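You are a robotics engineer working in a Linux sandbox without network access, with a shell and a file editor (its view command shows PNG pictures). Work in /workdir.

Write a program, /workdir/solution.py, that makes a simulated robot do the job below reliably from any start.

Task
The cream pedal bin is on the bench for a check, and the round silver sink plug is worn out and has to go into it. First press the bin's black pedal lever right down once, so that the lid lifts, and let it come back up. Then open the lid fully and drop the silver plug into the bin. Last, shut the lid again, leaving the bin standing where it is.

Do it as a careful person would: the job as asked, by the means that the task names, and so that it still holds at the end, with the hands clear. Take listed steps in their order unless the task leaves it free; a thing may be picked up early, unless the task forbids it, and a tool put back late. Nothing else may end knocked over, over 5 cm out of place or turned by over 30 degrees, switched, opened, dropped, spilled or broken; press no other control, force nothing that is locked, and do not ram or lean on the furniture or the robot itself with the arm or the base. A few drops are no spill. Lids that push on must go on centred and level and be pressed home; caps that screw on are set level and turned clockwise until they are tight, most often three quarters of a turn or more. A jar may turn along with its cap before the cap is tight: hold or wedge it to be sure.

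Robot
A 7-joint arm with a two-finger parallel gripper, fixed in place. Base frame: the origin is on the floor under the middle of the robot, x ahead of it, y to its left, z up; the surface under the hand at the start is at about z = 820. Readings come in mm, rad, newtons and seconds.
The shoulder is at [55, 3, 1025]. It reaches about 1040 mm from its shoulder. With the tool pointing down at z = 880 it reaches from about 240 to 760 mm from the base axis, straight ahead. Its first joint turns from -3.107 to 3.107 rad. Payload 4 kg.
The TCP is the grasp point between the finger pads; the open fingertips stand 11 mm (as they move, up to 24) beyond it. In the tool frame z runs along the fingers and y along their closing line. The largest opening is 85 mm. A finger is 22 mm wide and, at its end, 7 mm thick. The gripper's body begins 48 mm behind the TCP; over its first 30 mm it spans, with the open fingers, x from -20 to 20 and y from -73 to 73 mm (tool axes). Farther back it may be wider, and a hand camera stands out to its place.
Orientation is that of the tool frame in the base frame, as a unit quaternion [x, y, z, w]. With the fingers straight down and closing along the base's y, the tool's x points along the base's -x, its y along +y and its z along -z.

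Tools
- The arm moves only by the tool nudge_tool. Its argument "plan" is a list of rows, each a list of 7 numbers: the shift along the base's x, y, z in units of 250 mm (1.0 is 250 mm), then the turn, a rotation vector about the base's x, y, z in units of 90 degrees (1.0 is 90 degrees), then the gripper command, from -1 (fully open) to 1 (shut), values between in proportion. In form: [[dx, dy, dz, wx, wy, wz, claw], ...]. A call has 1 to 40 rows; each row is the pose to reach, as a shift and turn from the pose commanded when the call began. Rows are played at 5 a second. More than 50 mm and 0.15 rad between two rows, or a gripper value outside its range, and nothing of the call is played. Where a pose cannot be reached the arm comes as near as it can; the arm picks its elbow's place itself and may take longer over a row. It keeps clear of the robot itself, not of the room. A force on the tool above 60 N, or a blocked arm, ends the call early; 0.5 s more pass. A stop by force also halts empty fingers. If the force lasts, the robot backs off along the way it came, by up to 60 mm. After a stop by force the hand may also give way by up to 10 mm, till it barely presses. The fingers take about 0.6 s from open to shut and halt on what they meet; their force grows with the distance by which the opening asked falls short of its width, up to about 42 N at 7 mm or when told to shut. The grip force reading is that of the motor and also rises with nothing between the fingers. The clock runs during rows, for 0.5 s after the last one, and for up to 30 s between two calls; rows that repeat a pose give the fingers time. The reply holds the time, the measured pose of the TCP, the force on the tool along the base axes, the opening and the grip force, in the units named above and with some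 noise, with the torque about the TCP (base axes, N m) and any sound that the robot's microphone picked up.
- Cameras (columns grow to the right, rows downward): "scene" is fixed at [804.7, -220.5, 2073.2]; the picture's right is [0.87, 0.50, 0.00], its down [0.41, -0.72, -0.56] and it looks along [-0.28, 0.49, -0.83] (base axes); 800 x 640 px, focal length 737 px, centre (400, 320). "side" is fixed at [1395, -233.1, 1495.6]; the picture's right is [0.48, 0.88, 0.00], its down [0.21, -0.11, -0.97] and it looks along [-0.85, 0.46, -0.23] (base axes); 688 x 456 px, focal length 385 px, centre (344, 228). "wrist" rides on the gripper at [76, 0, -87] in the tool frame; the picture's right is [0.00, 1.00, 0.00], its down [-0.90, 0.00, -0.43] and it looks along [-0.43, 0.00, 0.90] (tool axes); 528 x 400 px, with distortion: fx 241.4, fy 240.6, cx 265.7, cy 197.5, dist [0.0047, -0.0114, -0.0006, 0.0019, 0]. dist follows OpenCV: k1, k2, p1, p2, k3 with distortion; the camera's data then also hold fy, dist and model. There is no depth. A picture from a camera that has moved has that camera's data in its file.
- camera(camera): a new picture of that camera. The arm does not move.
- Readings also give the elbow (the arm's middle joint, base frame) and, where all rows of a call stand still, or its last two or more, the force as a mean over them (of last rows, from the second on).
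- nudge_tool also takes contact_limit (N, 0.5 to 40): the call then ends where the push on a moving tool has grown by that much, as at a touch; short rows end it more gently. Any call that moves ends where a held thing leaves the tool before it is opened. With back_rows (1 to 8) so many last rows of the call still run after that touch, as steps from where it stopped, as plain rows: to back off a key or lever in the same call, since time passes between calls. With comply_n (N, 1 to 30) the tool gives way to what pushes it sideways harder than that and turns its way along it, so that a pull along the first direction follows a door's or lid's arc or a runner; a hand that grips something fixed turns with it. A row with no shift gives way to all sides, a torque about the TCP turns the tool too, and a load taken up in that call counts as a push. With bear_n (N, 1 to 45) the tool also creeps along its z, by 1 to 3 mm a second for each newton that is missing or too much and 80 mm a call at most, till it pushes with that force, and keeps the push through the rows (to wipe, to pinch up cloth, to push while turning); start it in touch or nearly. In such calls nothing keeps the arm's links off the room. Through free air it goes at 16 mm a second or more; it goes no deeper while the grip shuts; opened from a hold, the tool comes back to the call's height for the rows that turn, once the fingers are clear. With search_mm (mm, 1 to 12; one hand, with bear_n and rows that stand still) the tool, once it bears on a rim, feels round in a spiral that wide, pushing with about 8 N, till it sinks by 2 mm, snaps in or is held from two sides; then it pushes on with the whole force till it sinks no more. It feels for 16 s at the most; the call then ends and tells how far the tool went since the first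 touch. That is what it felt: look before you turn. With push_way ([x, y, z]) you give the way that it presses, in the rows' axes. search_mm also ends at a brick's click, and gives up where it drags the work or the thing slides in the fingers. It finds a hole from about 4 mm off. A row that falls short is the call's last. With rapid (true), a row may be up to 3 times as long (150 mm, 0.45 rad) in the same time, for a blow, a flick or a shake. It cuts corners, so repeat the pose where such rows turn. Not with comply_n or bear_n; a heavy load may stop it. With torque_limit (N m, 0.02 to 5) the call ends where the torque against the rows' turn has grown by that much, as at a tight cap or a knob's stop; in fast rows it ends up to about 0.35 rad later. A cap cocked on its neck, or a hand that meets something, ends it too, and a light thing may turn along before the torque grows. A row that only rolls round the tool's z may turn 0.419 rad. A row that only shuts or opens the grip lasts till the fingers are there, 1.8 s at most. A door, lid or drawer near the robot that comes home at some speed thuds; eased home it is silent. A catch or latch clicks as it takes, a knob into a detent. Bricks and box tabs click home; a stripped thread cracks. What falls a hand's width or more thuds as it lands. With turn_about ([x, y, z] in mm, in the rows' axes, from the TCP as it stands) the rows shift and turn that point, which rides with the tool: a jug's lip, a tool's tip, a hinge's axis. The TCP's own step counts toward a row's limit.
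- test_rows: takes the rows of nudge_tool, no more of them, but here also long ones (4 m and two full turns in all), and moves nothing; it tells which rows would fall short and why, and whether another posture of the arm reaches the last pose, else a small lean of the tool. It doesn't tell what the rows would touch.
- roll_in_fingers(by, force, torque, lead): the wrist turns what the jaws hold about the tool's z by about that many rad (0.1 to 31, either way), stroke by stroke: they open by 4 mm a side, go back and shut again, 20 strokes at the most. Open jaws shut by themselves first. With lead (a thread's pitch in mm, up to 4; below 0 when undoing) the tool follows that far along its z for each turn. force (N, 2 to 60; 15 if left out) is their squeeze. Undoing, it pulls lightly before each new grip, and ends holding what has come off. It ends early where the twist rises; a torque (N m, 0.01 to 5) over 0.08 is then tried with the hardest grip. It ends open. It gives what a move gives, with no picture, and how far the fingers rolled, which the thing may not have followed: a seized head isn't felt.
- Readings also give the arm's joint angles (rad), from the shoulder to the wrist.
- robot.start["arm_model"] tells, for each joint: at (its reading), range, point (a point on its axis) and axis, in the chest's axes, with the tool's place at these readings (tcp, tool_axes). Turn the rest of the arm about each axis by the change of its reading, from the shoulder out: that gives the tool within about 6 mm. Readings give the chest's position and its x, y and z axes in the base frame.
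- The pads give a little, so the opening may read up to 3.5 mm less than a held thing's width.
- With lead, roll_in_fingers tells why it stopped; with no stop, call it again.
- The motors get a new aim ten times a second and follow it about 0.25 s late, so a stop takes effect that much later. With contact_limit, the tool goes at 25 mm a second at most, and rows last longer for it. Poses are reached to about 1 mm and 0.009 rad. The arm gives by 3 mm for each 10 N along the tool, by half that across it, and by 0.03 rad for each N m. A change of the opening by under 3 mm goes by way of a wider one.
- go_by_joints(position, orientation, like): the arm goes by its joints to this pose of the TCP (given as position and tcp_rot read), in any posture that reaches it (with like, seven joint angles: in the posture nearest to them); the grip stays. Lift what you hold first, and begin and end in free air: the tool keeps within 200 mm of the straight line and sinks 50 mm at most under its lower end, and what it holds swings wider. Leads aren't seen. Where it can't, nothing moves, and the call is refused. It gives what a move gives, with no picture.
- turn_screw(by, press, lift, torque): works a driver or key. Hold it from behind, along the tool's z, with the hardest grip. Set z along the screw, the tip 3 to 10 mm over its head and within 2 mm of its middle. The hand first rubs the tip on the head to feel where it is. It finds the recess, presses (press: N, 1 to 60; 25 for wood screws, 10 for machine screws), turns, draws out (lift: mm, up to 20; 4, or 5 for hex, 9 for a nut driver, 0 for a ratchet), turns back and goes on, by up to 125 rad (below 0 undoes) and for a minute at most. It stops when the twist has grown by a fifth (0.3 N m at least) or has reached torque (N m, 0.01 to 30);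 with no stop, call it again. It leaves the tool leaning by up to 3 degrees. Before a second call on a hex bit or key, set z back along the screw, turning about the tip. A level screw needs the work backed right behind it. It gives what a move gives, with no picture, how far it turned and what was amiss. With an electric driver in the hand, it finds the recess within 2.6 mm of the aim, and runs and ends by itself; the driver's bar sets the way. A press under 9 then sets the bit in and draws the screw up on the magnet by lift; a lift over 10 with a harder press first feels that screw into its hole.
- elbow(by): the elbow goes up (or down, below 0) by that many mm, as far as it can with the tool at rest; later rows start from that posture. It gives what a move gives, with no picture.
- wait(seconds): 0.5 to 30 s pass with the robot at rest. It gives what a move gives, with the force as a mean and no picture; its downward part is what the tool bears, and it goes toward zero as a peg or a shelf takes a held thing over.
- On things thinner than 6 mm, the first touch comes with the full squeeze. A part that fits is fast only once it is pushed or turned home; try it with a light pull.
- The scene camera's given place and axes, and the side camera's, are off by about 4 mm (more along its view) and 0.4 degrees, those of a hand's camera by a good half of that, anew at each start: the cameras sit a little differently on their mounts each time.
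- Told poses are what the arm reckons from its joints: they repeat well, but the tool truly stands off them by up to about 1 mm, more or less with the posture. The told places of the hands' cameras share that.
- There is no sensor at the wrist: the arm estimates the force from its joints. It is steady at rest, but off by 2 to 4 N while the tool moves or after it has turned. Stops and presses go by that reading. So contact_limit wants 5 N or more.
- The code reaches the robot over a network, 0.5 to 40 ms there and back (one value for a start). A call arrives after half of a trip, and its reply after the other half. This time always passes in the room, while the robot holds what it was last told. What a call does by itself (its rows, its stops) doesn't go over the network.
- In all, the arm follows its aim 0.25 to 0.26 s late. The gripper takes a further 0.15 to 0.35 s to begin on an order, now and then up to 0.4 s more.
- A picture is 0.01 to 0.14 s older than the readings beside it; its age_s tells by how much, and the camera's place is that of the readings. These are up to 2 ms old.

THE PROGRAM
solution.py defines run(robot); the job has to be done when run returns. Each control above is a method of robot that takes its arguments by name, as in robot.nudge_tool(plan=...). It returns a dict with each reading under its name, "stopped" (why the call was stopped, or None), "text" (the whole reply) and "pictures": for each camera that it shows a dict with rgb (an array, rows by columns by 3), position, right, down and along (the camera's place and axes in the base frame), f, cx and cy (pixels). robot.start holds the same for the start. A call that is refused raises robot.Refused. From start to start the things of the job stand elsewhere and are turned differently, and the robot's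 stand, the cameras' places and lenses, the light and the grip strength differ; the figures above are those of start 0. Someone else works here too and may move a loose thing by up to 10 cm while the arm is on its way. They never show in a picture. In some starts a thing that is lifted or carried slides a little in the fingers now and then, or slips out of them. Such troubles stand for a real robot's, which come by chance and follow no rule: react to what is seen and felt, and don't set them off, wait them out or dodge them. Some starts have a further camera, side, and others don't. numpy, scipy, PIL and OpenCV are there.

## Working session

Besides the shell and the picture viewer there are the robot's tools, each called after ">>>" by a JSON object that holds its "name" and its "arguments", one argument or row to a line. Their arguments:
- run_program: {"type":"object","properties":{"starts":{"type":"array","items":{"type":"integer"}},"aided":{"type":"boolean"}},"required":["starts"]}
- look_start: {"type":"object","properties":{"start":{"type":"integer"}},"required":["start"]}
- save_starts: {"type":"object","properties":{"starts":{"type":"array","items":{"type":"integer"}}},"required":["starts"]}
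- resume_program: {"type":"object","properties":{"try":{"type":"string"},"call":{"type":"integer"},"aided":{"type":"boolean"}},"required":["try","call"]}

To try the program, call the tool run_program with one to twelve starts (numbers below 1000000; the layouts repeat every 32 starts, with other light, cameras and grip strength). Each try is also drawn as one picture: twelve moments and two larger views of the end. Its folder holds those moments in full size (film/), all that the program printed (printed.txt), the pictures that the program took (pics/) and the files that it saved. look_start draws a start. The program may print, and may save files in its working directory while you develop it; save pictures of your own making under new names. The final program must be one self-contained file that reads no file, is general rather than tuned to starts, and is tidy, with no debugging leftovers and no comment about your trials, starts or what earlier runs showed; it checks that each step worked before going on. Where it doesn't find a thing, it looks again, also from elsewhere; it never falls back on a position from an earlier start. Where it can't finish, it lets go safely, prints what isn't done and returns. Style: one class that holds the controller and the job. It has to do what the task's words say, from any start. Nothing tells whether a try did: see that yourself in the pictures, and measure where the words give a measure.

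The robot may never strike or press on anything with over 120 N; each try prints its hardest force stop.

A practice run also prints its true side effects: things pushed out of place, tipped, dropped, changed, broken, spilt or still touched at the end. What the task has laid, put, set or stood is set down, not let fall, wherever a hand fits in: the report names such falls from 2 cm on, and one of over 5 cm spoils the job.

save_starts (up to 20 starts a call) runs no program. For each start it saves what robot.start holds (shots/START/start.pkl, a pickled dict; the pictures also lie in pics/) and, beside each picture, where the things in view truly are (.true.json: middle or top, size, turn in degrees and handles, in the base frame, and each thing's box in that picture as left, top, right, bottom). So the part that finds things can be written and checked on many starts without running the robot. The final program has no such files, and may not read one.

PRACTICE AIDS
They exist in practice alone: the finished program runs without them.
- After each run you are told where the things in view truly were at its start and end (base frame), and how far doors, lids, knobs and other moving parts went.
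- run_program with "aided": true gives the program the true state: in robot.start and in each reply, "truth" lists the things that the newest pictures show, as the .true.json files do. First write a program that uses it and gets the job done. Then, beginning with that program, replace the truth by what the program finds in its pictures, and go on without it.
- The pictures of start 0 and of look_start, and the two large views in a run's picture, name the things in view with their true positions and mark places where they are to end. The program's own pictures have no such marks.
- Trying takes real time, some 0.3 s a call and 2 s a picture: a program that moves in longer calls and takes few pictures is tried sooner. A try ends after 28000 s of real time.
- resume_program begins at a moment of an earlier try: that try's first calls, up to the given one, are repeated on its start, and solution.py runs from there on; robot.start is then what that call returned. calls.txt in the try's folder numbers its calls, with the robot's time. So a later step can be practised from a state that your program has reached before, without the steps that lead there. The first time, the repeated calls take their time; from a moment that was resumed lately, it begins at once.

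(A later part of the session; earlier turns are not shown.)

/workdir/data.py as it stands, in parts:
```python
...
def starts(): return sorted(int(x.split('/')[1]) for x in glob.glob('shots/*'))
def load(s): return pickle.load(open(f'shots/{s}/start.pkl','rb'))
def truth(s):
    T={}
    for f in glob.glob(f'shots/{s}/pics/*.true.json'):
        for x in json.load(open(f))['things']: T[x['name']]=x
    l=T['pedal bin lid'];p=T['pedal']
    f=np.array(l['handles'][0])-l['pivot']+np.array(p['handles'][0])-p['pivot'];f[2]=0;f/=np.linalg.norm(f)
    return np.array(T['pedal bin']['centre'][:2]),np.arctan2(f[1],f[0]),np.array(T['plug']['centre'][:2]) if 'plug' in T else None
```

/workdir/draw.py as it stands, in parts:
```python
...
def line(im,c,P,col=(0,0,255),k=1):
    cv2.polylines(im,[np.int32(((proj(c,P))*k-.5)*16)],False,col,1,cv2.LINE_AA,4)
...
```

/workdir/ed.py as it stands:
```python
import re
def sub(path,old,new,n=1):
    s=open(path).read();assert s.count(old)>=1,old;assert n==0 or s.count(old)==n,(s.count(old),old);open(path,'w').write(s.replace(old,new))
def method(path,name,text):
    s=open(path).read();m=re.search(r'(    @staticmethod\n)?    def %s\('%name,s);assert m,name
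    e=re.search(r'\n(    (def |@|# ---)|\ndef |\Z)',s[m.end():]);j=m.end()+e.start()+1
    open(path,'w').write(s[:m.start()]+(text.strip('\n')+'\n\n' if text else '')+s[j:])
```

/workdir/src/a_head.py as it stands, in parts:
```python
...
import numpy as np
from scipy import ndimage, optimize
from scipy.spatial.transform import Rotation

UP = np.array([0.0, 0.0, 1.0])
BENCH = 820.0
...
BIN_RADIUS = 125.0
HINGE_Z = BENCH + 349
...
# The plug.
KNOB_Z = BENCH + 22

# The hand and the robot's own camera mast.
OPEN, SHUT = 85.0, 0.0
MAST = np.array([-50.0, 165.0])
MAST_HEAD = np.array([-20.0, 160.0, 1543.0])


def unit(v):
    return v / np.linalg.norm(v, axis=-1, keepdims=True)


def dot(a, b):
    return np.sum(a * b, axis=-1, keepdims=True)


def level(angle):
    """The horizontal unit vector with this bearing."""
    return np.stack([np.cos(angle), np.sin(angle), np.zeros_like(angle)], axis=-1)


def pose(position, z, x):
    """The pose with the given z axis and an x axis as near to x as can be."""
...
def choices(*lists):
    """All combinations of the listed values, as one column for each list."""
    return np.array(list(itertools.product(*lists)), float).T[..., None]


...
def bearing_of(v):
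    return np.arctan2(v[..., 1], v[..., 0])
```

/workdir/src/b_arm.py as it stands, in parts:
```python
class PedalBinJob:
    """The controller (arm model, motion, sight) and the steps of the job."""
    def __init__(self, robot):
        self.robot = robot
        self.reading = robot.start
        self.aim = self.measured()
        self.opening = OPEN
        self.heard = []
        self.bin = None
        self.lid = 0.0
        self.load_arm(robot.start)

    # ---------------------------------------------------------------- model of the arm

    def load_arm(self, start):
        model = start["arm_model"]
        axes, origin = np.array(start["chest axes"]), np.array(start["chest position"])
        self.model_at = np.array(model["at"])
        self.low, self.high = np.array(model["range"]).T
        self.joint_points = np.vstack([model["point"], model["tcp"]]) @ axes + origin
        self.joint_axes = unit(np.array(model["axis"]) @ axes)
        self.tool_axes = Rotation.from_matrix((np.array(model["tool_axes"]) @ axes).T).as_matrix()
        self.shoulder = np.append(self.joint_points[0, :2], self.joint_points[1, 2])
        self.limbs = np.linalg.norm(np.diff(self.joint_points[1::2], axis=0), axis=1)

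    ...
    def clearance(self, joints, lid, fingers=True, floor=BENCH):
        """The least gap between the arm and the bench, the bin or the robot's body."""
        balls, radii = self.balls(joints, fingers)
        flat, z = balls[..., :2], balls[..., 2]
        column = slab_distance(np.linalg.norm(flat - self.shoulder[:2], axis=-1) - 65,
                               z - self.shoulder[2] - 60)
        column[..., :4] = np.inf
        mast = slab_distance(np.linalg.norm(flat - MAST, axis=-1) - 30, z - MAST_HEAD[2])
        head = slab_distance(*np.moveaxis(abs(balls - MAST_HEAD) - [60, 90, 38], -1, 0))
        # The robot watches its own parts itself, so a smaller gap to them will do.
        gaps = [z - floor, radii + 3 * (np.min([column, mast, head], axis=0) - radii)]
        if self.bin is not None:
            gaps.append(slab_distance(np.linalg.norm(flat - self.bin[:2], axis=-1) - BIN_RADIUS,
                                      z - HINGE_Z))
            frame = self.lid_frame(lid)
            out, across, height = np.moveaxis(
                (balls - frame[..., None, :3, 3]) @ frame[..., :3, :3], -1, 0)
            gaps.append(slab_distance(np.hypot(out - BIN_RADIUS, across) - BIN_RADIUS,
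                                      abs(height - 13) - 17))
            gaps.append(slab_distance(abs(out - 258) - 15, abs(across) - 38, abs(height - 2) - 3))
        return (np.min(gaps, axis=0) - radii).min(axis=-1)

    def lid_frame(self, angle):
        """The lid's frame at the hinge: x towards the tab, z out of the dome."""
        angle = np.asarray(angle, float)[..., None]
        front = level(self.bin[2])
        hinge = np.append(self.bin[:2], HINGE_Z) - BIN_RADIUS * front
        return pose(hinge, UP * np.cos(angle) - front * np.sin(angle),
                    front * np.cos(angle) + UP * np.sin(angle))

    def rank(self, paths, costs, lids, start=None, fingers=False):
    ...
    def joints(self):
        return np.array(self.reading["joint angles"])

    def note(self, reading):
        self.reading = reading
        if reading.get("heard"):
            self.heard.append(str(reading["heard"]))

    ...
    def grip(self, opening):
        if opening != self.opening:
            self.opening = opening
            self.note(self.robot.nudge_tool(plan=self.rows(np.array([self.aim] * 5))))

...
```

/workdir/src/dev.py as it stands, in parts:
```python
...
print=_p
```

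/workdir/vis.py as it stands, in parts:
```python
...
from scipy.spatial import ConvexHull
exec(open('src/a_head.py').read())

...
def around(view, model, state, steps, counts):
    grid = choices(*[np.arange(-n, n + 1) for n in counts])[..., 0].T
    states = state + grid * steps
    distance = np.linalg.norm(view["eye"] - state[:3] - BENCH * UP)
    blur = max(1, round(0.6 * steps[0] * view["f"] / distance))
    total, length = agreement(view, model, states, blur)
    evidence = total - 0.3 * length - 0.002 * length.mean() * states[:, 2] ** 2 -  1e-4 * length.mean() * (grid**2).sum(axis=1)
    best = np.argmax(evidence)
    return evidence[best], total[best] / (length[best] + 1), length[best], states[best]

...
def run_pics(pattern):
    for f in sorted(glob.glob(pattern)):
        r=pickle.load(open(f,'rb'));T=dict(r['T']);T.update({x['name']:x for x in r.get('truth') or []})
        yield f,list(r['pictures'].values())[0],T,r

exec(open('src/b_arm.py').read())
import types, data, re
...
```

View /workdir/v/a.png

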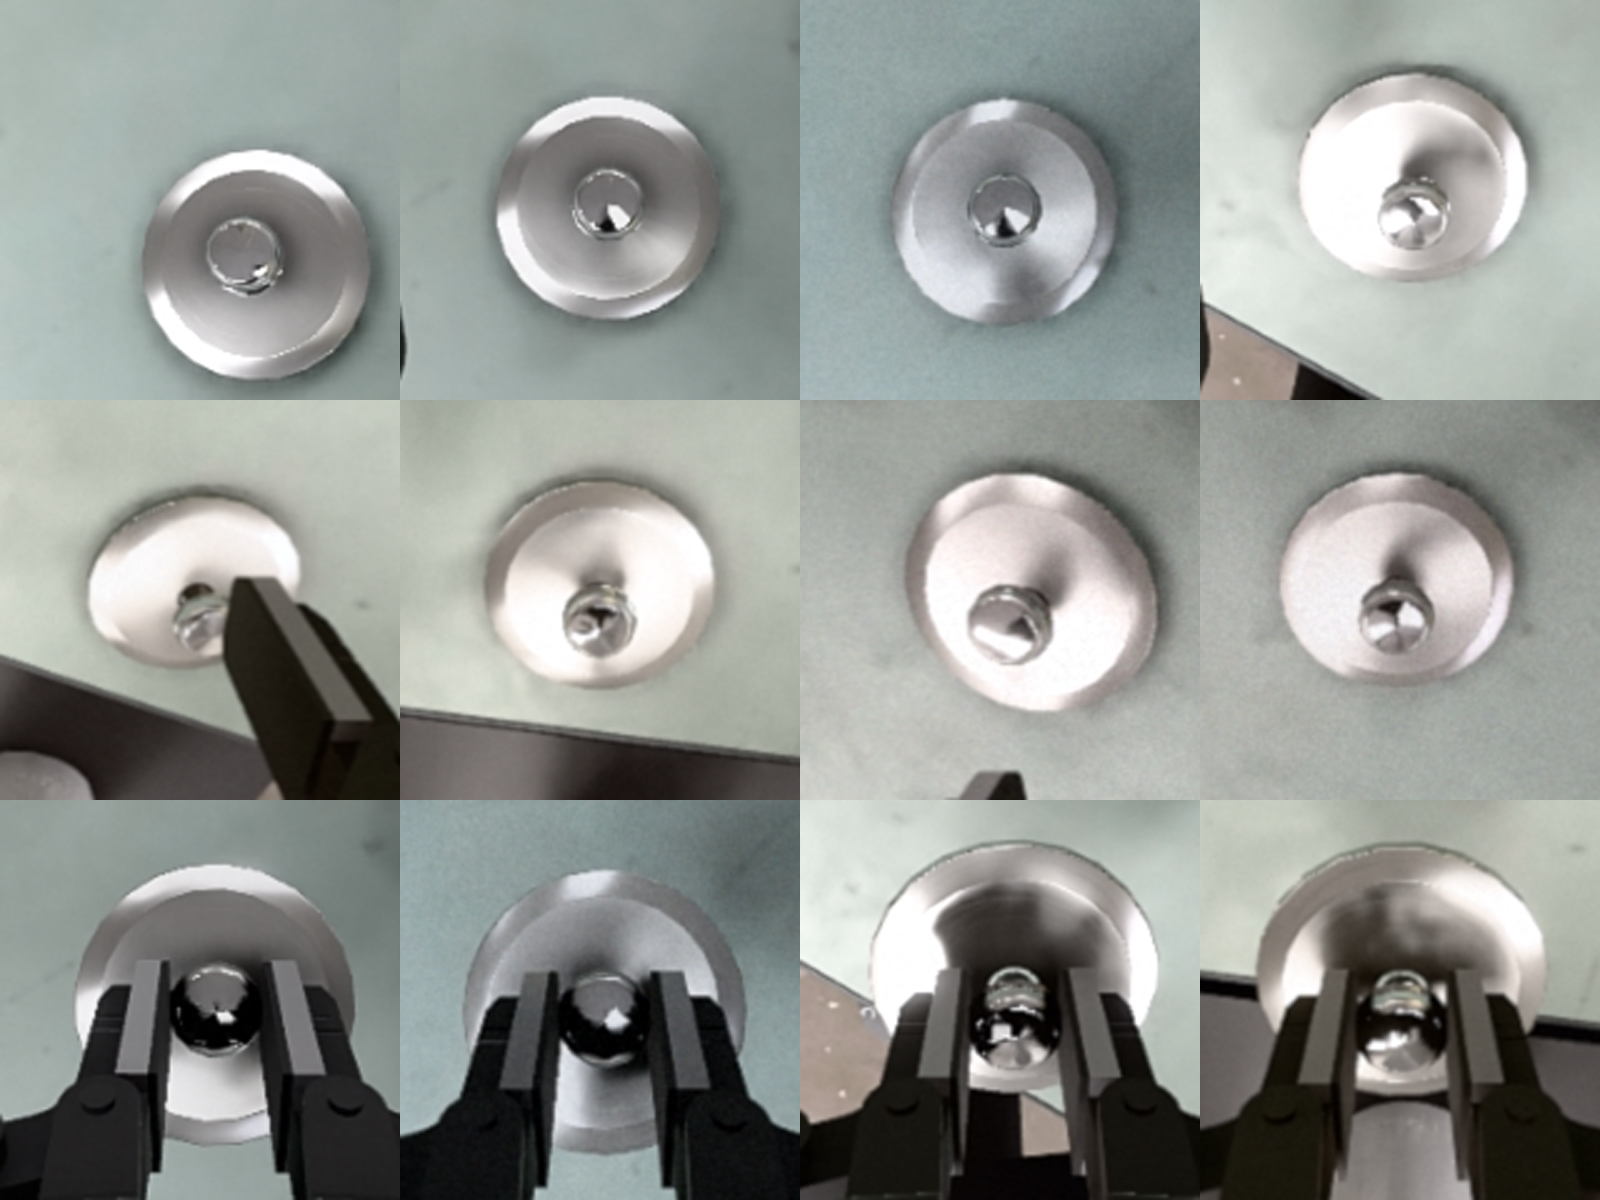

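```bash
cd /workdir && python - <<'EOF'
from ed import *
sub('src/a_head.py','from scipy import ndimage, optimize\n','from scipy import ndimage\nfrom scipy.spatial import ConvexHull\n')
s=open('src/a_head.py').read()
s+='''def round_solid(*profile, centre=0.0):
    """A solid of revolution through the given (radius, height) points."""
    ring = level(np.linspace(0, 2 * np.pi, 12 + int(0.42 * max(profile)[0]), endpoint=False))
    return ConvexHull(np.vstack([radius * ring + [centre, 0, z] for radius, z in profile]))


def plate(xs, width, zs, corner):
    """A flat block with rounded corners."""
    ring = corner * level(np.linspace(0, 2 * np.pi, 12, endpoint=False))
    inner = choices([xs[0] + corner, xs[1] - corner], [corner - width / 2, width / 2 - corner], zs)
    return ConvexHull((inner.T + ring[:, None]).reshape(-1, 3))


def bin_frames(states):
    """Frames of the round body, of what turns with the bin, and of the lid at its hinge.

    A state is x, y, height over the bench, the pedal's bearing and the lid's angle.
    """
    foot, front, lid = states[..., :3] + BENCH * UP, level(states[..., 3]), states[..., 4:]
    hinge = foot + (HINGE_Z - BENCH) * UP - BIN_RADIUS * front
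    return (pose(foot, UP, level(0.0)), pose(foot, UP, front),
            pose(hinge, UP * np.cos(lid) - front * np.sin(lid),
                 front * np.cos(lid) + UP * np.sin(lid)))


def plug_frames(states):
    """The frame of the plug's disc. A state is x, y, height, the knob's bearing and its tilt."""
    front, tilt = level(states[..., 3]), states[..., 4:]
    centre = states[..., :3] + (BENCH + PLUG_RADIUS * np.sin(tilt)) * UP
    return (pose(centre, UP * np.cos(tilt) + front * np.sin(tilt), np.cross(UP, front)),)


# A model is a function that gives its frames, and its parts: (solid, its frame, its tone).
BIN = bin_frames, [
    (round_solid((123.5, 0), (123.5, 27)), 0, "dark"),                  # foot
    (round_solid((122, 27), (122, 337)), 0, "cream"),                   # wall
    (round_solid((123, 337), (123, 349)), 0, "dark"),                   # rim
    (plate((124, 174.5), 95, (36, 42), 13), 1, "dark"),                 # pedal
    (plate((-126, -116), 70, (320, 351), 2), 1, "dark"),                # hinge
    (round_solid((125, -2), (125, 6.5), (112, 20.5), (78, 33), (10, 42), centre=125), 2, "cream"),
    (plate((238, 269), 70, (0.5, 6), 8), 2, "dark")]                    # tab
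PLUG = plug_frames, [
    (round_solid((PLUG_RADIUS, 0), (PLUG_RADIUS, 2), (28, 6)), 0, "shiny"),
    (round_solid((5, 16), (10.5, 21), (10.5, 24), (5, 27)), 0, "shiny")]

# For each tone, the mixes of red, green and blue in which its outline shows best.
MIXES = {"dark": [(-0.33, -0.33, -0.33)], "cream": [(2.5, 0, -2)],
         "shiny": [(0.33, 0.33, 0.33), (3, -4, 1)]}


'''
open('src/a_head.py','w').write(s)
sub('src/a_head.py','KNOB_Z = BENCH + 22\n','PLUG_RADIUS = 34.0\nKNOB_Z = BENCH + 22\nTOPPLED = np.radians(136)\n')
sub('src/a_head.py','MAST_HEAD = np.array([-20.0, 160.0, 1543.0])\n','''MAST_HEAD = np.array([-20.0, 160.0, 1543.0])
# The right half of the open hand as its own camera sees it, in units of the focal length.
HAND_IN_VIEW = np.array([(0.36, 0.13), (0.49, 0.13), (0.75, 0.42), (1.2, 0.46), (1.2, 0.9),
                         (0, 0.9), (0, 0.66), (0.43, 0.66), (0.34, 0.3)])
''')
method('src/b_arm.py','lid_frame','''
    def lid_frame(self, angle):
        """The lid's frame at the hinge: x towards the tab, z out of the dome."""
        return bin_frames(self.bin_state(angle))[2]

    def bin_state(self, lid):
        return np.stack(np.broadcast_arrays(*self.bin[:2], 0.0, self.bin[2], lid), axis=-1)
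''')
sub('src/b_arm.py','''        self.lid = 0.0
''','''        self.lid = 0.0
        self.fixed_cameras = [name for name in ("scene", "side") if name in robot.start["pictures"]]
        self.sightings = []
        self.mount_error = np.zeros(3)
''')
EOF
cat > src/c_see.py <<'EOF'

    # ---------------------------------------------------------------- matching models to pictures

    def look(self, camera):
        """A new, undistorted picture with its projection and the depth at which the arm hides it."""
        if camera == "wrist":
            self.grip(OPEN)
            self.note(self.robot.wait(seconds=0.5))
        picture = self.robot.camera(camera=camera)["pictures"][camera]
        focal, centre = picture["f"], np.array([picture["cx"], picture["cy"]]) - 0.5
        matrix = np.diag([focal, picture.get("fy", focal), 1.0])
        matrix[:2, 2] = centre
        rgb = np.ascontiguousarray(picture["rgb"])
        if "dist" in picture:
            rgb = cv2.undistort(rgb, matrix, np.array(picture["dist"]))
        axes = np.array([picture[name] for name in ("right", "down", "along")])
        eye = picture["position"] + (camera == "wrist") * self.mount_error @ axes
        free = np.zeros(rgb.shape[:2], np.float32)
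        free[4:-4, 4:-4] = np.inf
        view = {"rgb": np.float32(rgb / rgb.mean(axis=(0, 1))), "eye": eye, "axes": axes,
                "lens": matrix @ np.column_stack([axes, -axes @ eye]), "focal": focal,
                "free": free, "edges": {}, "on hand": camera == "wrist"}
        if view["on hand"]:
            for side in (1, -1):
                cv2.fillPoly(free, [np.int32(centre + focal * HAND_IN_VIEW * [side, 1])], 0)
        else:
            balls, radii = self.balls(self.joints())
            u, v, depth = self.project(view, balls)
            for i in np.argsort(-depth):
                if depth[i] > 100:
                    size = int(radii[i] * focal / depth[i])
                    cv2.circle(free, (int(u[i]), int(v[i])), size, float(depth[i]), -1)
        return view

    @staticmethod
    def project(view, points, frames=np.eye(4)):
        """Column, row and depth of points that are given in each of the frames."""
        lens = np.float32(view["lens"] @ frames)
        u, v, depth = np.moveaxis(lens[..., :3] @ np.float32(points.T) + lens[..., 3:], -2, 0)
        return u / np.maximum(depth, 1), v / np.maximum(depth, 1), depth

    def sample(self, view, layer, points, frames=np.eye(4)[None]):
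        """The values of a picture layer at points in each frame, and which of them are in sight."""
        u, v, depth = self.project(view, points, frames)
        seen = (depth > 30) & (depth < cv2.remap(view["free"], u, v, cv2.INTER_NEAREST))
        return cv2.remap(layer, u, v, cv2.INTER_LINEAR), seen

    @staticmethod
    def edges(view, tone, blur):
        """Edge vectors, of length 1 on the crest of any clear edge.

        Shiny things may be brighter or darker than the ground: their vectors' angles are doubled.
        """
        if (tone, blur) not in view["edges"]:
            layers = [cv2.GaussianBlur(view["rgb"] @ np.float32(mix), (0, 0), blur) * blur / 3
                      for mix in MIXES[tone]]
            slopes = np.array([cv2.Sobel(a, -1, 1, 0) + 1j * cv2.Sobel(a, -1, 0, 1) for a in layers])
            peak = ndimage.maximum_filter((abs(slopes) ** 2).sum(axis=0), 4 * blur + 1)
            field = (slopes * (slopes if tone == "shiny" else abs(slopes))).sum(axis=0)
            field /= peak + 0.08 ** 2
            view["edges"][tone, blur] = np.float32(np.dstack([field.real, field.imag]))
        return view["edges"][tone, blur]

    @staticmethod
    def outline(view, model, state):
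        """For each part, the visible pieces of its outline: middles, inward angles, lengths."""
        frames, parts = model[0](state), model[1]
        inverses, eye = np.linalg.inv(frames), np.append(view["eye"], 1)
        faces = [solid.equations @ inverses[frame] for solid, frame, _ in parts]
        for (solid, frame, tone), own in zip(parts, faces):
            facing = own @ eye > 0
            face, corner = np.nonzero(facing[:, None] & ~facing[solid.neighbors])
            a, b = (solid.points[solid.simplices[face, (corner + k) % 3]] for k in (1, 2))
            counts = np.ceil(np.linalg.norm(b - a, axis=1) / 13)
            edge, piece = np.nonzero(np.arange(30) < counts[:, None])
            pieces = ((b - a) / counts[:, None])[edge]
            middles = a[edge] + (piece[:, None] + 0.5) * pieces
            inward = np.cross(pieces, unit(middles - (inverses[frame] @ eye)[:3]))
            inward *= np.sign(dot(inward, solid.points.mean(axis=0) - middles))
            angles = bearing_of(inward @ np.linalg.inv((view["lens"] @ frames[frame])[:, :3]))
            placed = middles @ frames[frame][:, :3].T + frames[frame][:, 3]
            shows = np.ones(len(middles), bool)
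            for other in faces:
                if other is not own:
                    start, end = other @ eye, placed @ other.T
                    cut = (start + 0.3) / (start - end + 1e-9)
                    shows &= (np.where(end < start, cut, 0).max(axis=1)
                              > np.where(end > start, cut, 1).min(axis=1))
            if shows.any():
                yield frame, tone, middles[shows], angles[shows], np.linalg.norm(inward[shows], axis=1)

    def scan(self, view, model, state, step, counts):
        """The best match on a grid of states round this one; a step moves the outline by step mm."""
        grid = choices(*[range(-n, n + 1) for n in counts]).T[0]
        states = state + step * grid / [1, 1, 1, model[1][0][0].max_bound[0], 200]
        frames = model[0](states)
        distance = np.median([np.linalg.norm(f[0, :3, 3] - view["eye"]) for f in frames[-2:]])
        blur = int(np.clip(round(0.6 * step * view["focal"] / distance), 1, 8))
        matched, length = np.zeros((2, len(states)))
        for frame, tone, middles, angles, lengths in self.outline(view, model, state):
            found, seen = self.sample(view, self.edges(view, tone, blur), middles, frames[frame])
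            angles = np.float32(2 * angles if tone == "shiny" else angles)
            match = found[..., 0] * np.cos(angles) + found[..., 1] * np.sin(angles)
            if tone != "shiny":
                power = found[..., 0] ** 2 + found[..., 1] ** 2 + 1e-6
                match = np.maximum(match, 0) * (match ** 2 / power) ** 2
            matched += (match * seen) @ lengths
            length += seen @ lengths
        evidence = matched - 0.2 * length
        best = np.argmax(evidence - 0.01 * abs(grid).sum(axis=1))
        return {"state": states[best], "evidence": evidence[best], "length": length[best],
                "share": matched[best] / (length[best] + 1)}

    def search(self, view, model, seeds, step, counts):
        """The best match round each seed, the strongest first."""
        matches = [self.scan(view, model, np.array(seed), step, counts) for seed in seeds]
        return sorted(matches, key=lambda match: -match["evidence"])

    def narrow(self, view, model, state, counts):
        for step in (4, 2, 1, 0.5):
            for _ in range(4):
                match = self.scan(view, model, state, step, counts)
                if np.array_equal(match["state"], state):
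                    break
                state = match["state"]
        return match

    def tiles(self, size):
        """Middles of squares that cover the bench as far as the arm reaches."""
        steps = np.arange(-1100, 1101, size)
        places = choices(steps, steps).T[0]
        return self.shoulder[:2] + places[np.linalg.norm(places, axis=1) < 1100]

    # ---------------------------------------------------------------- seeing the bin

    def match_bin(self, view, places, span):
        """Fit the bin, with its lid as last seen, within span of one of the places."""
        seeds = [[*place, 0, bearing_of(self.shoulder[:2] - place) if self.bin is None
                  else self.bin[2], self.lid] for place in places]
        rise = int(view["on hand"])
        matches = []
        for match in self.search(view, BIN, seeds, 8, [span // 8, span // 8, 0, 0, 0])[:3]:
            turns = match["state"] + np.outer(np.radians(range(0, 360, 9)), [0, 0, 0, 1, 0])
            match = self.search(view, BIN, turns, 4, [2, 2, rise, 2, 0])[0]
            matches.append(self.narrow(view, BIN, match["state"], [2, 2, 2 * rise, 2, 0]))
        return max(matches, key=lambda match: match["evidence"])
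EOF
cat > fake.py <<'EOF'
"""offline: feed saved pictures to the job"""
import types,data,glob,pickle,re,numpy as np,cv2,time,sys
exec(''.join(open(f'src/{n}.py').read() for n in('a_head','b_arm','c_see','d_job')))
np.set_printoptions(suppress=True,precision=1,linewidth=200)
def fake(s,pictures=None,reading=None,side=True):
    st=data.load(s)
    if not side: st['pictures'].pop('side')
    r=types.SimpleNamespace(start=st);j=PedalBinJob(r);j.reading=reading or st
    r.pictures=pictures or st['pictures']
    r.camera=lambda camera:{'pictures':r.pictures};r.wait=lambda seconds:j.reading
    return j
def true_state(T):
    l=T['pedal bin lid'];p=T['pedal']
    f=np.array(l['handles'][0])-l['pivot'] if l['now']<5 else 0
    f=f+np.array(p['handles'][0])-p['pivot']
    return np.array([*T['pedal bin']['centre'][:2],0,np.arctan2(f[1],f[0]),np.radians(l['now'])])
def run_pics(pattern):
    for f in sorted(glob.glob(pattern)):
        r=pickle.load(open(f,'rb'));T=dict(r['T']);T.update({x['name']:x for x in r.get('truth') or []})
        s=int(re.search(r'start(\d+)',f).group(1))
        yield f,fake(s if s<20 else 0,r['pictures'],r['reading']),T
def err(a,b):
    d=a-b;d[3:]=np.degrees((d[3:]+np.pi)%(2*np.pi)-np.pi);return d
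def show(m): return 'ev %4.0f len %4.0f share %.2f'%(m['evidence'],m['length'],m['share'])
def draw(j,view,model,state,k=1,im=None):
    if im is None: im=cv2.resize(np.uint8(np.clip(view['rgb'][...,::-1]*125,0,255)),None,fx=k,fy=k,interpolation=cv2.INTER_CUBIC)
    fr=model[0](state)
    for frame,tone,mid,ang,l in j.outline(view,model,state):
        for u,v,d,a in zip(*j.project(view,mid,fr[frame]),ang):
            c=(np.array([u,v])+.5)*k-.5;t=np.array([-np.sin(a),np.cos(a)])*2
            if d>30 and abs(c).max()<1e4: cv2.line(im,tuple(np.int32((c-t)*16)),tuple(np.int32((c+t)*16)),(255,0,0) if tone=='cream' else(0,0,255),1,cv2.LINE_AA,4)
    return im
EOF
cat > t6.py <<'EOF'
from fake import *
for s in data.starts():
    j=fake(s);c,a,_=data.truth(s);o=[]
    for cam in('scene','side','wrist'):
        t=time.time();m=j.match_bin(j.look(cam),j.tiles(200),104);o.append('%s %s %s %.1fs'%(cam,show(m),err(m['state'],np.r_[c,0,a,0])[:4],time.time()-t))
    print(s,' | '.join(o),flush=True)
EOF
time python t6.py
```

```text
0 scene ev  770 len 1998 share 0.59 [ 3.   0.6  0.  -0.2] 3.3s | side ev  982 len 2150 share 0.66 [ 7.  -1.4  0.   0. ] 3.1s | wrist ev  334 len  689 share 0.68 [-1.5  2.1  5.  -0.9] 3.6s
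1 scene ev  776 len 2236 share 0.55 [ 7.5  5.4  0.  -0.3] 3.0s | side ev  911 len 2091 share 0.64 [-3.  -1.1  0.  -0. ] 2.7s | wrist ev   19 len   73 share 0.45 [ -7.  667.4  -5.  -35.9] 3.3s
2 scene ev 1050 len 2165 share 0.68 [13.5 -4.6  0.   0.6] 3.0s | side ev  918 len 2091 share 0.64 [ 2.  -0.6  0.  -0.3] 3.1s | wrist ev  558 len 1055 share 0.73 [-1.  -0.1  3.5  0.4] 3.7s
3 scene ev  952 len 2124 share 0.65 [-8.9  4.2  0.  -0. ] 3.0s | side ev  872 len 2121 share 0.61 [ 6.1 -1.8  0.  -0. ] 2.8s | wrist ev  328 len  660 share 0.70 [13.6  0.2 -5.5 -1. ] 3.4s
4 scene ev  875 len 2237 share 0.59 [-5.  11.5  0.  -0.3] 2.0s | side ev  737 len 1966 share 0.57 [2.  5.5 0.  1.1] 1.9s | wrist ev  378 len  823 share 0.66 [-0.5  1.5 -2.   0.2] 2.6s
5 scene ev  677 len 2248 share 0.50 [-4.5  0.4  0.   0.4] 2.0s | side ev 1072 len 2153 share 0.70 [ 4.5  4.4  0.  -0.1] 2.3s | wrist ev  558 len 1053 share 0.73 [ 0.  -1.6  4.5  0.2] 3.5s
6 scene ev  721 len 2204 share 0.53 [-15.4  -2.    0.    0.1] 2.2s | side ev 1003 len 2259 share 0.64 [ 4.6 -6.   0.  -1.3] 2.0s | wrist ev  405 len  841 share 0.68 [-0.9  1.   1.   0.1] 2.8s
7 scene ev  911 len 2365 share 0.59 [-10.    6.5   0.   -0.8] 2.2s | side ev  961 len 2030 share 0.67 [-7.  -2.   0.   0.4] 2.4s | wrist ev  232 len  431 share 0.74 [-0.5 -2.   1.   3.4] 2.9s
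8 scene ev  540 len 1666 share 0.52 [-5.5 -8.9  0.   0.6] 2.2s | side ev  919 len 2113 share 0.63 [ 5.  -0.9  0.   0.3] 2.0s | wrist ev  368 len  728 share 0.70 [  4.5   1.6 -12.5  -0.4] 2.8s
9 scene ev  523 len 1837 share 0.48 [-5.1 -6.8  0.   0.2] 2.7s | side ev  801 len 2123 share 0.58 [-6.6  4.7  0.  -0.8] 2.9s | wrist ev  465 len  871 share 0.73 [ 1.4 -5.3 -3.5 -0.2] 3.6s
10 scene ev  386 len 2019 share 0.39 [  7.1 -13.6   0.   -0.3] 3.0s | side ev 1031 len 2261 share 0.66 [ 0.6 -6.1  0.  -2.9] 2.8s | wrist ev  478 len  917 share 0.72 [-1.4 -0.6 -2.   0.3] 3.7s
11 scene ev  693 len 2051 share 0.54 [ 8.6  0.5  0.  -0.1] 3.1s | side ev  958 len 2080 share 0.66 [-1.4  0.5  0.   0.4] 2.9s | wrist ev  461 len  855 share 0.74 [-1.4 -0.5  0.  -0.1] 3.9s
12 scene ev 1112 len 2255 share 0.69 [-2.5  5.   0.   0.1] 2.2s | side ev 1027 len 2144 share 0.68 [-0.5 -1.   0.  -0.4] 2.4s | wrist ev  354 len  693 share 0.71 [-4.  -0.5  5.   0.2] 2.9s
13 scene ev  813 len 2074 share 0.59 [ 5.6  4.9  0.  -0. ] 2.0s | side ev  875 len 2062 share 0.62 [-3.4  1.4  0.  -0.7] 2.0s | wrist ev   91 len  217 share 0.61 [ 588.1 -461.1   -4.    -8.7] 2.6s
14 scene ev  444 len 2266 share 0.40 [-3.5  3.4  0.   0.8] 1.9s | side ev  692 len 2094 share 0.53 [-7.  -3.1  0.  -0.4] 1.9s | wrist ev   25 len   77 share 0.52 [759.  306.9  -1.5  82.2] 2.5s
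15 scene ev  681 len 1667 share 0.61 [ 7.  -1.1  0.   0.5] 2.0s | side ev  678 len 2109 share 0.52 [4.5 5.9 0.  1.5] 2.1s | wrist ev  358 len  648 share 0.75 [ 1.   0.9 -2.   3.1] 2.6s
16 scene ev 1031 len 2356 share 0.64 [ 0.4 -5.9  0.   0.2] 2.1s | side ev  716 len 2067 share 0.55 [ 0.4 -5.4  0.   0.2] 2.2s | wrist ev  458 len  919 share 0.70 [-1.1  0.6  1.   0.2] 2.6s
17 scene ev  738 len 2097 share 0.55 [-3.2 -9.9  0.   0.4] 2.0s | side ev  994 len 2078 share 0.68 [-1.7  0.1  0.   0.6] 2.0s | wrist ev  437 len  802 share 0.74 [ 2.8 -0.4 -0.5  0.2] 2.7s
18 scene ev  977 len 2441 share 0.60 [  3.4 -11.8   0.   -0.1] 1.9s | side ev  621 len 2092 share 0.50 [  2.4 -13.8   0.   -8.4] 2.0s | wrist ev  541 len  992 share 0.74 [-0.1  0.7  4.   0.2] 2.7s
19 scene ev  737 len 2218 share 0.53 [14.4 -3.5  0.   0.2] 2.1s | side ev 1070 len 2177 share 0.69 [-8.1 -2.   0.  -1.4] 2.0s | wrist ev  224 len  492 share 0.65 [-1.1 -0.5  1.   0. ] 2.6s
real	2m37.305s
user	2m36.388s
sys	0m0.664s
```

```bash
cd /workdir && python - <<'EOF'
from ed import *
sub('src/c_see.py','''        """The best match on a grid of states round this one; a step moves the outline by step mm."""
        grid = choices(*[range(-n, n + 1) for n in counts]).T[0]
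        states = state + step * grid / [1, 1, 1, model[1][0][0].max_bound[0], 200]
        frames = model[0](states)
        distance = np.median([np.linalg.norm(f[0, :3, 3] - view["eye"]) for f in frames[-2:]])
        blur = int(np.clip(round(0.6 * step * view["focal"] / distance), 1, 8))
''','''        """The best match on a grid of states round this one, about step mm apart.

        counts tells how many steps to try each way: in x, y, distance, bearing and tilt.
        """
        ray = np.mean(model[0](state)[-2:], axis=0)[:3, 3] - view["eye"]
        radius = model[1][0][0].max_bound[0]
        strides = np.diag([1, 1, 0, 1 / radius, 0.6 / radius])
        strides[2, :3] = 2 * unit(ray)
        grid = choices(*[range(-n, n + 1) for n in counts]).T[0]
        states = state + step * grid @ strides
        frames = model[0](states)
        blur = int(np.clip(round(0.6 * step * view["focal"] / np.linalg.norm(ray)), 1, 8))
''')
method('src/c_see.py','match_bin','''
    def match_bin(self, view, places, span):
        """Fit the bin, with its lid as last seen, within span of one of the places."""
        seeds = [[*place, 0, bearing_of(self.shoulder[:2] - place) if self.bin is None
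                  else self.bin[2], self.lid] for place in places]
        matches = []
        for match in self.search(view, BIN, seeds, 8, [span // 8, span // 8, 0, 0, 0])[:3]:
            turns = match["state"] + np.outer(np.radians(range(0, 360, 9)), [0, 0, 0, 1, 0])
            match = self.search(view, BIN, turns, 4, [2, 2, 1, 2, 0])[0]
            matches.append(self.narrow(view, BIN, match["state"], [2, 2, 2, 2, 0]))
        return max(matches, key=lambda match: match["evidence"])

    def find_bin(self):
        """Find the bin from afar."""
        for view in self.views():
            match = self.match_bin(view, self.tiles(200), 104)
            print("find_bin", match)  #DEV
            if match["evidence"] > 350:
                place, bearing = match["state"][:3], match["state"][3]
                ray = place + HINGE_Z * UP - view["eye"]
                if not view["on hand"]:
                    place = place - ray * place[2] / ray[2]
                self.bin, self.sightings = np.append(place[:2], bearing), []
                return
        raise RuntimeError("the bin is nowhere to be seen")

    def check_bin(self):
        """Measure the bin from near by.

        The bin stands on the bench and stays there, so the sightings from different poses
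        also tell by how much the hand's camera sits off its told place.
        """
        view = self.look("wrist")
        match = self.match_bin(view, [self.bin[:2]], 40)
        print("check_bin", match)  #DEV
        if match["evidence"] < 150 or match["share"] < 0.42:
            self.find_bin()
            return False
        place, bearing = match["state"][:3], match["state"][3]
        if np.linalg.norm(place[:2] - self.bin[:2]) > 12:
            self.sightings = []
        told = place - self.mount_error @ view["axes"]
        self.sightings = [0.7 * rows for rows in self.sightings]
        self.sightings.append(np.column_stack([np.eye(3, 2), -view["axes"].T, told]))
        rows = np.vstack(self.sightings + [0.4 * np.eye(3, 6, 2)])
        solution = np.linalg.lstsq(rows[:, :5], rows[:, 5], rcond=None)[0]
        self.bin, self.mount_error = np.append(solution[:2], bearing), solution[2:]
        return True

    def match_lid(self, view):
        play = 1 if view["on hand"] else 6
        seeds = self.bin_state(np.radians(range(0, 97, 6)))
        match = self.search(view, BIN, seeds, 4, [play, play, 1, 0, 2])[0]
        return self.narrow(view, BIN, match["state"], [1, 1, 1, 1, 3])

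    def views(self):
        for camera in self.fixed_cameras:
            yield self.look(camera)
''')
EOF
cat > t7.py <<'EOF'
from fake import *
import fake as F
F.print=lambda *a:None
for d in sorted(glob.glob('runs/009_start*'))+['runs/007_start4','runs/007_start11']:
    s=int(d.split('start')[1]);j=fake(s);j.find_bin();c,a,_=data.truth(s);print(d,err(j.bin_state(0),np.r_[c,0,a,0]))
    for f,k,T in run_pics(d+'/p*_[bl]i[nd].pkl'):
        j.robot.pictures=k.robot.pictures;j.reading=k.reading;t=true_state(T);cam=list(k.robot.pictures)[0]
        if 'bin' in f:
            j.lid=t[4];m=j.match_bin(j.look(cam),[j.bin[:2]],40);ok=j.check_bin();print('   ',f[-17:],ok,show(m),err(m['state'],t),'fused',err(j.bin_state(t[4]),t)[[0,1,3]],j.mount_error)
        else:
            m=j.match_lid(j.look(cam));print('      ',f[-17:],show(m),'%.0f'%np.degrees(t[4]),err(m['state'],t))
EOF
time python t7.py
```

```text
runs/009_start0 [ 3.1  0.6  0.  -0.2  0. ]
    p01_wrist_bin.pkl True ev  316 len  657 share 0.68 [-4.   0.6  0.   0.   0. ] fused [-4.   0.6  0. ] [-0. -0.  0.]
       p02_scene_lid.pkl ev  990 len 2198 share 0.65 68 [ 2.4  1.  -0.9  0.2  0. ]
       p03_scene_lid.pkl ev  801 len 1940 share 0.61 -0 [ 2.5  2.2 -4.5  0.3  1.9]
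    p04_wrist_bin.pkl True ev  445 len 1145 share 0.59 [ -0.9  -2.3  -2.3 122.2   0. ] fused [ -1.   -0.9 122.2] [-2.4 -0.3  0.4]
       p05_wrist_lid.pkl ev   65 len  223 share 0.49 94 [ -2.5  -4.1 -18.9 121.4 -91.8]
       p06_scene_lid.pkl ev  480 len 2295 share 0.41 94 [  2.8   1.4  -0.9 124.1  -7.4]
    p15_wrist_bin.pkl True ev  356 len  914 share 0.59 [-0.3  0.1 -1.  -0.   0. ] fused [-0.7 -1.1 -0. ] [-2.  -0.3 -0.5]
       p16_wrist_lid.pkl ev  464 len 1125 share 0.61 -0 [-1.1 -1.2 -0.5  0.6  0.1]
       p17_scene_lid.pkl ev  830 len 1914 share 0.63 -0 [ 2.4  1.6 -3.6  0.1  1.4]
runs/009_start1 [ 7.9  6.3  0.  -0.3  0. ]
    p01_wrist_bin.pkl True ev  365 len  848 share 0.63 [ 0.4 -1.4  0.7  0.2  0. ] fused [ 0.4 -1.4  0.2] [-0.  -0.5  0.3]
       p02_scene_lid.pkl ev  656 len 2199 share 0.50 68 [ 11.8   8.6 -19.2  -0.8   0.4]
       p03_scene_lid.pkl ev  825 len 2210 share 0.57 -0 [ 6.6  3.6  5.5 -0.4 -0.1]
    p04_wrist_bin.pkl True ev  483 len 1223 share 0.59 [ -1.7   0.6   1.1 106.9   0. ] fused [ -1.1  -0.3 106.9] [ 0.7 -1.3  0.3]
       p05_wrist_lid.pkl ev   25 len   47 share 0.72 94 [  3.3  -5.2 -16.9 106.9 -22. ]
       p06_scene_lid.pkl ev  378 len 2334 share 0.36 94 [  4.9   0.5  10.  104.2 -32.7]
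    p12_wrist_bin.pkl True ev  408 len  985 share 0.61 [-1.1  0.9  1.  -0.1  0. ] fused [-0.7  0.2 -0.1] [ 0.8 -1.   1. ]
       p13_wrist_lid.pkl ev  526 len 1091 share 0.68 -0 [-1.1 -0.1  0.5 -0.4  0.1]
       p14_scene_lid.pkl ev  837 len 2225 share 0.58 -0 [ 6.4  3.1  7.3 -0.1 -0.3]
runs/009_start13 [ 7.2  4.7  0.  -0.2  0. ]
    p01_wrist_bin.pkl True ev  316 len  656 share 0.68 [-0.5  3.1  0.8 -0.2  0. ] fused [-0.5  3.1 -0.2] [-0.  -0.6  0.4]
       p02_scene_lid.pkl ev  754 len 2205 share 0.54 68 [ 2.4  5.1  4.8 -0.  -0.4]
       p03_scene_lid.pkl ev  811 len 1830 share 0.64 -0 [ 2.4  5.1  4.8 -0.3  0.4]
    p04_wrist_bin.pkl True ev  781 len 1657 share 0.67 [ 1.7  3.   3.4 -0.   0. ] fused [ 2.2  1.3 -0. ] [-2.8  0.5  1.6]
       p05_wrist_lid.pkl ev  185 len  426 share 0.63 94 [ 3.7  2.6 -1.   0.3 -0.1]
       p06_scene_lid.pkl ev  898 len 2388 share 0.58 94 [ 2.   5.3  5.6  0.  -0.5]
    p12_wrist_bin.pkl True ev  416 len  851 share 0.69 [ 3.2  2.1 -1.   0.   0. ] fused [2.2 1.5 0. ] [-2.8  0.4  0.7]
       p13_wrist_lid.pkl ev  523 len 1132 share 0.66 -0 [3.  0.4 1.  0.2 0.1]
       p14_scene_lid.pkl ev  747 len 1572 share 0.67 -0 [ 2.1  5.   4.8 -0.3  0.6]
runs/009_start17 [ -3.7 -11.2   0.    0.4   0. ]
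    p01_wrist_bin.pkl True ev  275 len  656 share 0.62 [ 0.1 -0.   1.2 -0.1  0. ] fused [ 0.1 -0.  -0.1] [ 0.  -0.9  0.6]
       p02_scene_lid.pkl ev  828 len 2307 share 0.56 68 [-1.5 -7.1  5.1  0.8  0.3]
       p03_scene_lid.pkl ev  789 len 2021 share 0.59 -0 [-1.7 -7.1  5.9  0.3  0.1]
    p04_wrist_bin.pkl True ev  382 len 1171 share 0.53 [   0.6   -0.5    0.  -120.2    0. ] fused [   0.3   -0.5 -120.2] [-0.  -0.5  0.6]
       p05_wrist_lid.pkl ev   51 len   85 share 0.79 94 [  -7.7    0.3    2.  -120.1  -28. ]
       p06_scene_lid.pkl ev  360 len 2253 share 0.36 94 [  -4.   -10.7   -3.4 -116.   -92.7]
    p15_wrist_bin.pkl True ev  314 len  932 share 0.54 [-0.7 -1.   0.   0.6  0. ] fused [-0.2 -0.6  0.6] [-0.3 -0.6  0.7]
       p16_wrist_lid.pkl ev  304 len 1028 share 0.50 -0 [-0.2 -0.1  0.   1.9  0.1]
       p17_scene_lid.pkl ev  832 len 2086 share 0.60 -0 [-1.6 -7.2  5.9  0.2  0.1]
runs/009_start2 [13.5 -5.4  0.   0.4  0. ]
    p01_wrist_bin.pkl True ev  400 len  863 share 0.66 [-1.3  1.1  0.8  0.1  0. ] fused [-1.3  1.1  0.1] [ 0.  -0.6  0.4]
       p02_scene_lid.pkl ev  958 len 2330 share 0.61 68 [13.1 -3.8  0.8  0.6 -0.2]
       p03_scene_lid.pkl ev 1033 len 2088 share 0.69 -0 [13.3 -4.4  0.   0.2  0.6]
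    p04_wrist_bin.pkl True ev  614 len 1676 share 0.57 [  -2.6    2.     1.6 -163.     0. ] fused [  -2.     1.2 -163. ] [-0.7 -0.8  1.2]
       p05_wrist_lid.pkl ev   16 len   60 share 0.45 94 [   7.6   10.2   -2.9 -161.2  -38.7]
       p06_scene_lid.pkl ev  583 len 2259 share 0.46 94 [  13.8   -6.1   -2.4 -165.4  -15.9]
    p15_wrist_bin.pkl True ev  331 len  991 share 0.53 [-1.2  0.9  0.9  0.3  0. ] fused [-1.6  0.6  0.3] [-0.7 -0.1  1.6]
       p16_wrist_lid.pkl ev  773 len 1809 share 0.63 -0 [-2.9  1.2 -0.7  0.2  0.7]
       p17_scene_lid.pkl ev 1064 len 2126 share 0.70 -0 [13.2 -5.  -0.8  0.2  0.7]
runs/009_start3 [-9.4  3.6  0.  -0.3  0. ]
    p01_wrist_bin.pkl True ev  350 len  862 share 0.61 [ 3.  -2.5  0.7 -0.3  0. ] fused [ 3.  -2.5 -0.3] [ 0.  -0.5  0.3]
       p02_scene_lid.pkl ev  866 len 2113 share 0.61 68 [-8.9  2.7 -1.5 -0.2  0.2]
       p03_scene_lid.pkl ev  947 len 1965 share 0.68 -0 [-9.1  2.6 -2.2 -0.5  0.7]
    p04_wrist_bin.pkl True ev  507 len 1128 share 0.65 [-1.2 -1.   3.4 -0.3  0. ] fused [ 0.  -1.5 -0.3] [-2.5 -1.6  0.3]
       p05_wrist_lid.pkl ev  133 len  425 share 0.51 94 [-2.5 -1.5  0.   1.   0. ]
       p06_scene_lid.pkl ev 1065 len 2459 share 0.63 94 [-8.5  4.  -0.   0.1  0.1]
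    p12_wrist_bin.pkl True ev  319 len  974 share 0.53 [-1.1 -1.   1.   0.1  0. ] fused [ 1.9 -2.7  0.1] [-2.6 -2.2  1.3]
       p13_wrist_lid.pkl ev  504 len 1123 share 0.65 -0 [-0.4  0.5  1.  -0.4  0. ]
       p14_scene_lid.pkl ev  977 len 2029 share 0.68 -0 [-9.8  2.9 -2.2 -0.4  0.7]
runs/009_start5 [-6.  -1.4  0.   0.2  0. ]
    p01_wrist_bin.pkl True ev  275 len  656 share 0.62 [ 0.3 -2.  -0.5  0.2  0. ] fused [ 0.3 -2.   0.2] [ 0.   0.3 -0.2]
       p02_scene_lid.pkl ev  801 len 2159 share 0.57 68 [-0.5  2.8  8.7  0.1  0.6]
       p03_scene_lid.pkl ev 1024 len 2265 share 0.65 -0 [-1.2  2.2  6.9  0.2  0.8]
    p04_wrist_bin.pkl True ev  515 len 1178 share 0.64 [  -4.7    3.     0.  -117.7    0. ] fused [  -1.9    2.6 -117.7] [ 0.7 -1.9 -0.6]
       p05_wrist_lid.pkl ev    0 len    0 share 0.00 94 [  -1.9    2.6    0.  -117.7  -94. ]
       p06_scene_lid.pkl ev  320 len 2332 share 0.34 94 [  -5.3   -1.4  -10.1 -117.   -39.4]
    p12_wrist_bin.pkl True ev  318 len  801 share 0.60 [-2.2  1.6  2.   0.5  0. ] fused [-1.9  1.1  0.5] [ 0.2 -1.3  0.9]
       p13_wrist_lid.pkl ev  522 len 1098 share 0.67 -0 [-1.9  1.9 -0.5  0.9  0. ]
       p14_scene_lid.pkl ev 1014 len 2265 share 0.65 -0 [-1.3  1.9  6.1  0.   1.1]
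runs/009_start7 [-9.8  6.9  0.  -0.8  0. ]
    p01_wrist_bin.pkl True ev  332 len  658 share 0.70 [ 0.8 -1.5 -1.1 -0.3  0. ] fused [ 0.8 -1.5 -0.3] [ 0.   0.8 -0.5]
       p02_scene_lid.pkl ev  829 len 2246 share 0.57 68 [-10.7   6.5   0.   -0.9  -0.8]
       p03_scene_lid.pkl ev  943 len 2365 share 0.60 -0 [-10.6   6.9   0.   -0.5   0.6]
    p04_wrist_bin.pkl True ev  485 len 1164 share 0.62 [  0.5  -1.7   2.3 118.1   0. ] fused [ -0.2  -0.8 118.1] [1.7 1.1 0.4]
       p05_wrist_lid.pkl ev    3 len   11 share 0.46 94 [  5.8   6.4   7.7 121.4 -30.2]
       p06_scene_lid.pkl ev  512 len 2106 share 0.44 94 [-11.8   7.3   2.5 119.5 -46.4]
    p12_wrist_bin.pkl True ev  374 len  985 share 0.58 [-0.7  0.2  0.  -0.5  0. ] fused [-0.3 -0.2 -0.5] [1.9 1.  0.6]
       p13_wrist_lid.pkl ev  500 len 1103 share 0.65 -0 [-0.3 -1.   0.5  1.8  0.1]
       p14_scene_lid.pkl ev  928 len 2365 share 0.59 -0 [-9.6  6.5 -1.6 -0.5  0.7]
runs/009_start9 [-4.4 -7.9  0.  -0.2  0. ]
    p01_wrist_bin.pkl True ev  315 len  657 share 0.68 [ 3.9  1.8 -0.8 -0.2  0. ] fused [ 3.9  1.8 -0.2] [-0.   0.6 -0.4]
       p02_scene_lid.pkl ev  422 len 1556 share 0.47 68 [-11.   -2.9 -23.8  -1.7   1.6]
       p03_scene_lid.pkl ev  522 len 1802 share 0.49 -0 [-2.7 -8.5  3.7 -0.2  0. ]
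    p04_wrist_bin.pkl True ev  454 len 1211 share 0.57 [ -3.9   5.7   4.6 127.6   0. ] fused [ -2.2   2.8 127.6] [ 4.7 -0.7 -2.3]
       p05_wrist_lid.pkl ev    3 len   10 share 0.45 94 [  2.4   2.7  -8.  126.  -35. ]
       p06_scene_lid.pkl ev  186 len 1613 share 0.31 94 [ -3.5  -9.5  -9.9 129.4 -25.8]
    p12_wrist_bin.pkl True ev  383 len 1068 share 0.56 [ 0.2  1.3 -0.  -0.3  0. ] fused [-1.5  1.2 -0.3] [ 4.3 -1.2 -3.6]
       p13_wrist_lid.pkl ev  331 len  816 share 0.60 -0 [ 3.1  2.2 -0.5  0.5  0.1]
       p14_scene_lid.pkl ev  517 len 1728 share 0.50 -0 [-0.9 -9.7 10.1 -0.2 -1.4]
runs/007_start4 [-4.7 12.4  0.   0.2  0. ]
    p01_wrist_bin.pkl True ev  315 len  650 share 0.68 [-0.9  0.6 -1.2 -0.   0. ] fused [-0.9  0.6 -0. ] [-0.   0.9 -0.6]
       p02_scene_lid.pkl ev  795 len 2219 share 0.56 67 [-5.9  9.9 -3.3 -0.5  0.7]
       p03_scene_lid.pkl ev  903 len 2237 share 0.60 -0 [-5.2  9.9 -2.5 -0.3 -0.1]
    p04_wrist_bin.pkl True ev  358 len  944 share 0.58 [  0.8   2.4   1.5 103.6   0. ] fused [  1.1   0.5 103.6] [-0.7  1.7  1.1]
       p05_wrist_lid.pkl ev    3 len    8 share 0.54 94 [ -7.   -3.8   8.  104.3 -13.6]
       p06_scene_lid.pkl ev  428 len 2128 share 0.40 94 [ -4.6  13.6   3.3 101.5 -90.8]Traceback (most recent call last):
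  File "/workdir/t7.py", line 9, in <module>
    j.lid=t[4];m=j.match_bin(j.look(cam),[j.bin[:2]],40);ok=j.check_bin();print('   ',f[-17:],ok,show(m),err(m['state'],t),'fused',err(j.bin_state(t[4]),t)[[0,1,3]],j.mount_error)
                                                            ~~~~~~~~~~~^^
  File "<string>", line 613, in check_bin
  File "<string>", line 591, in find_bin
  File "<string>", line 634, in views
  File "<string>", line 445, in look
KeyError: 'scene'

real	1m16.686s
user	1m17.378s
sys	0m1.113s
```

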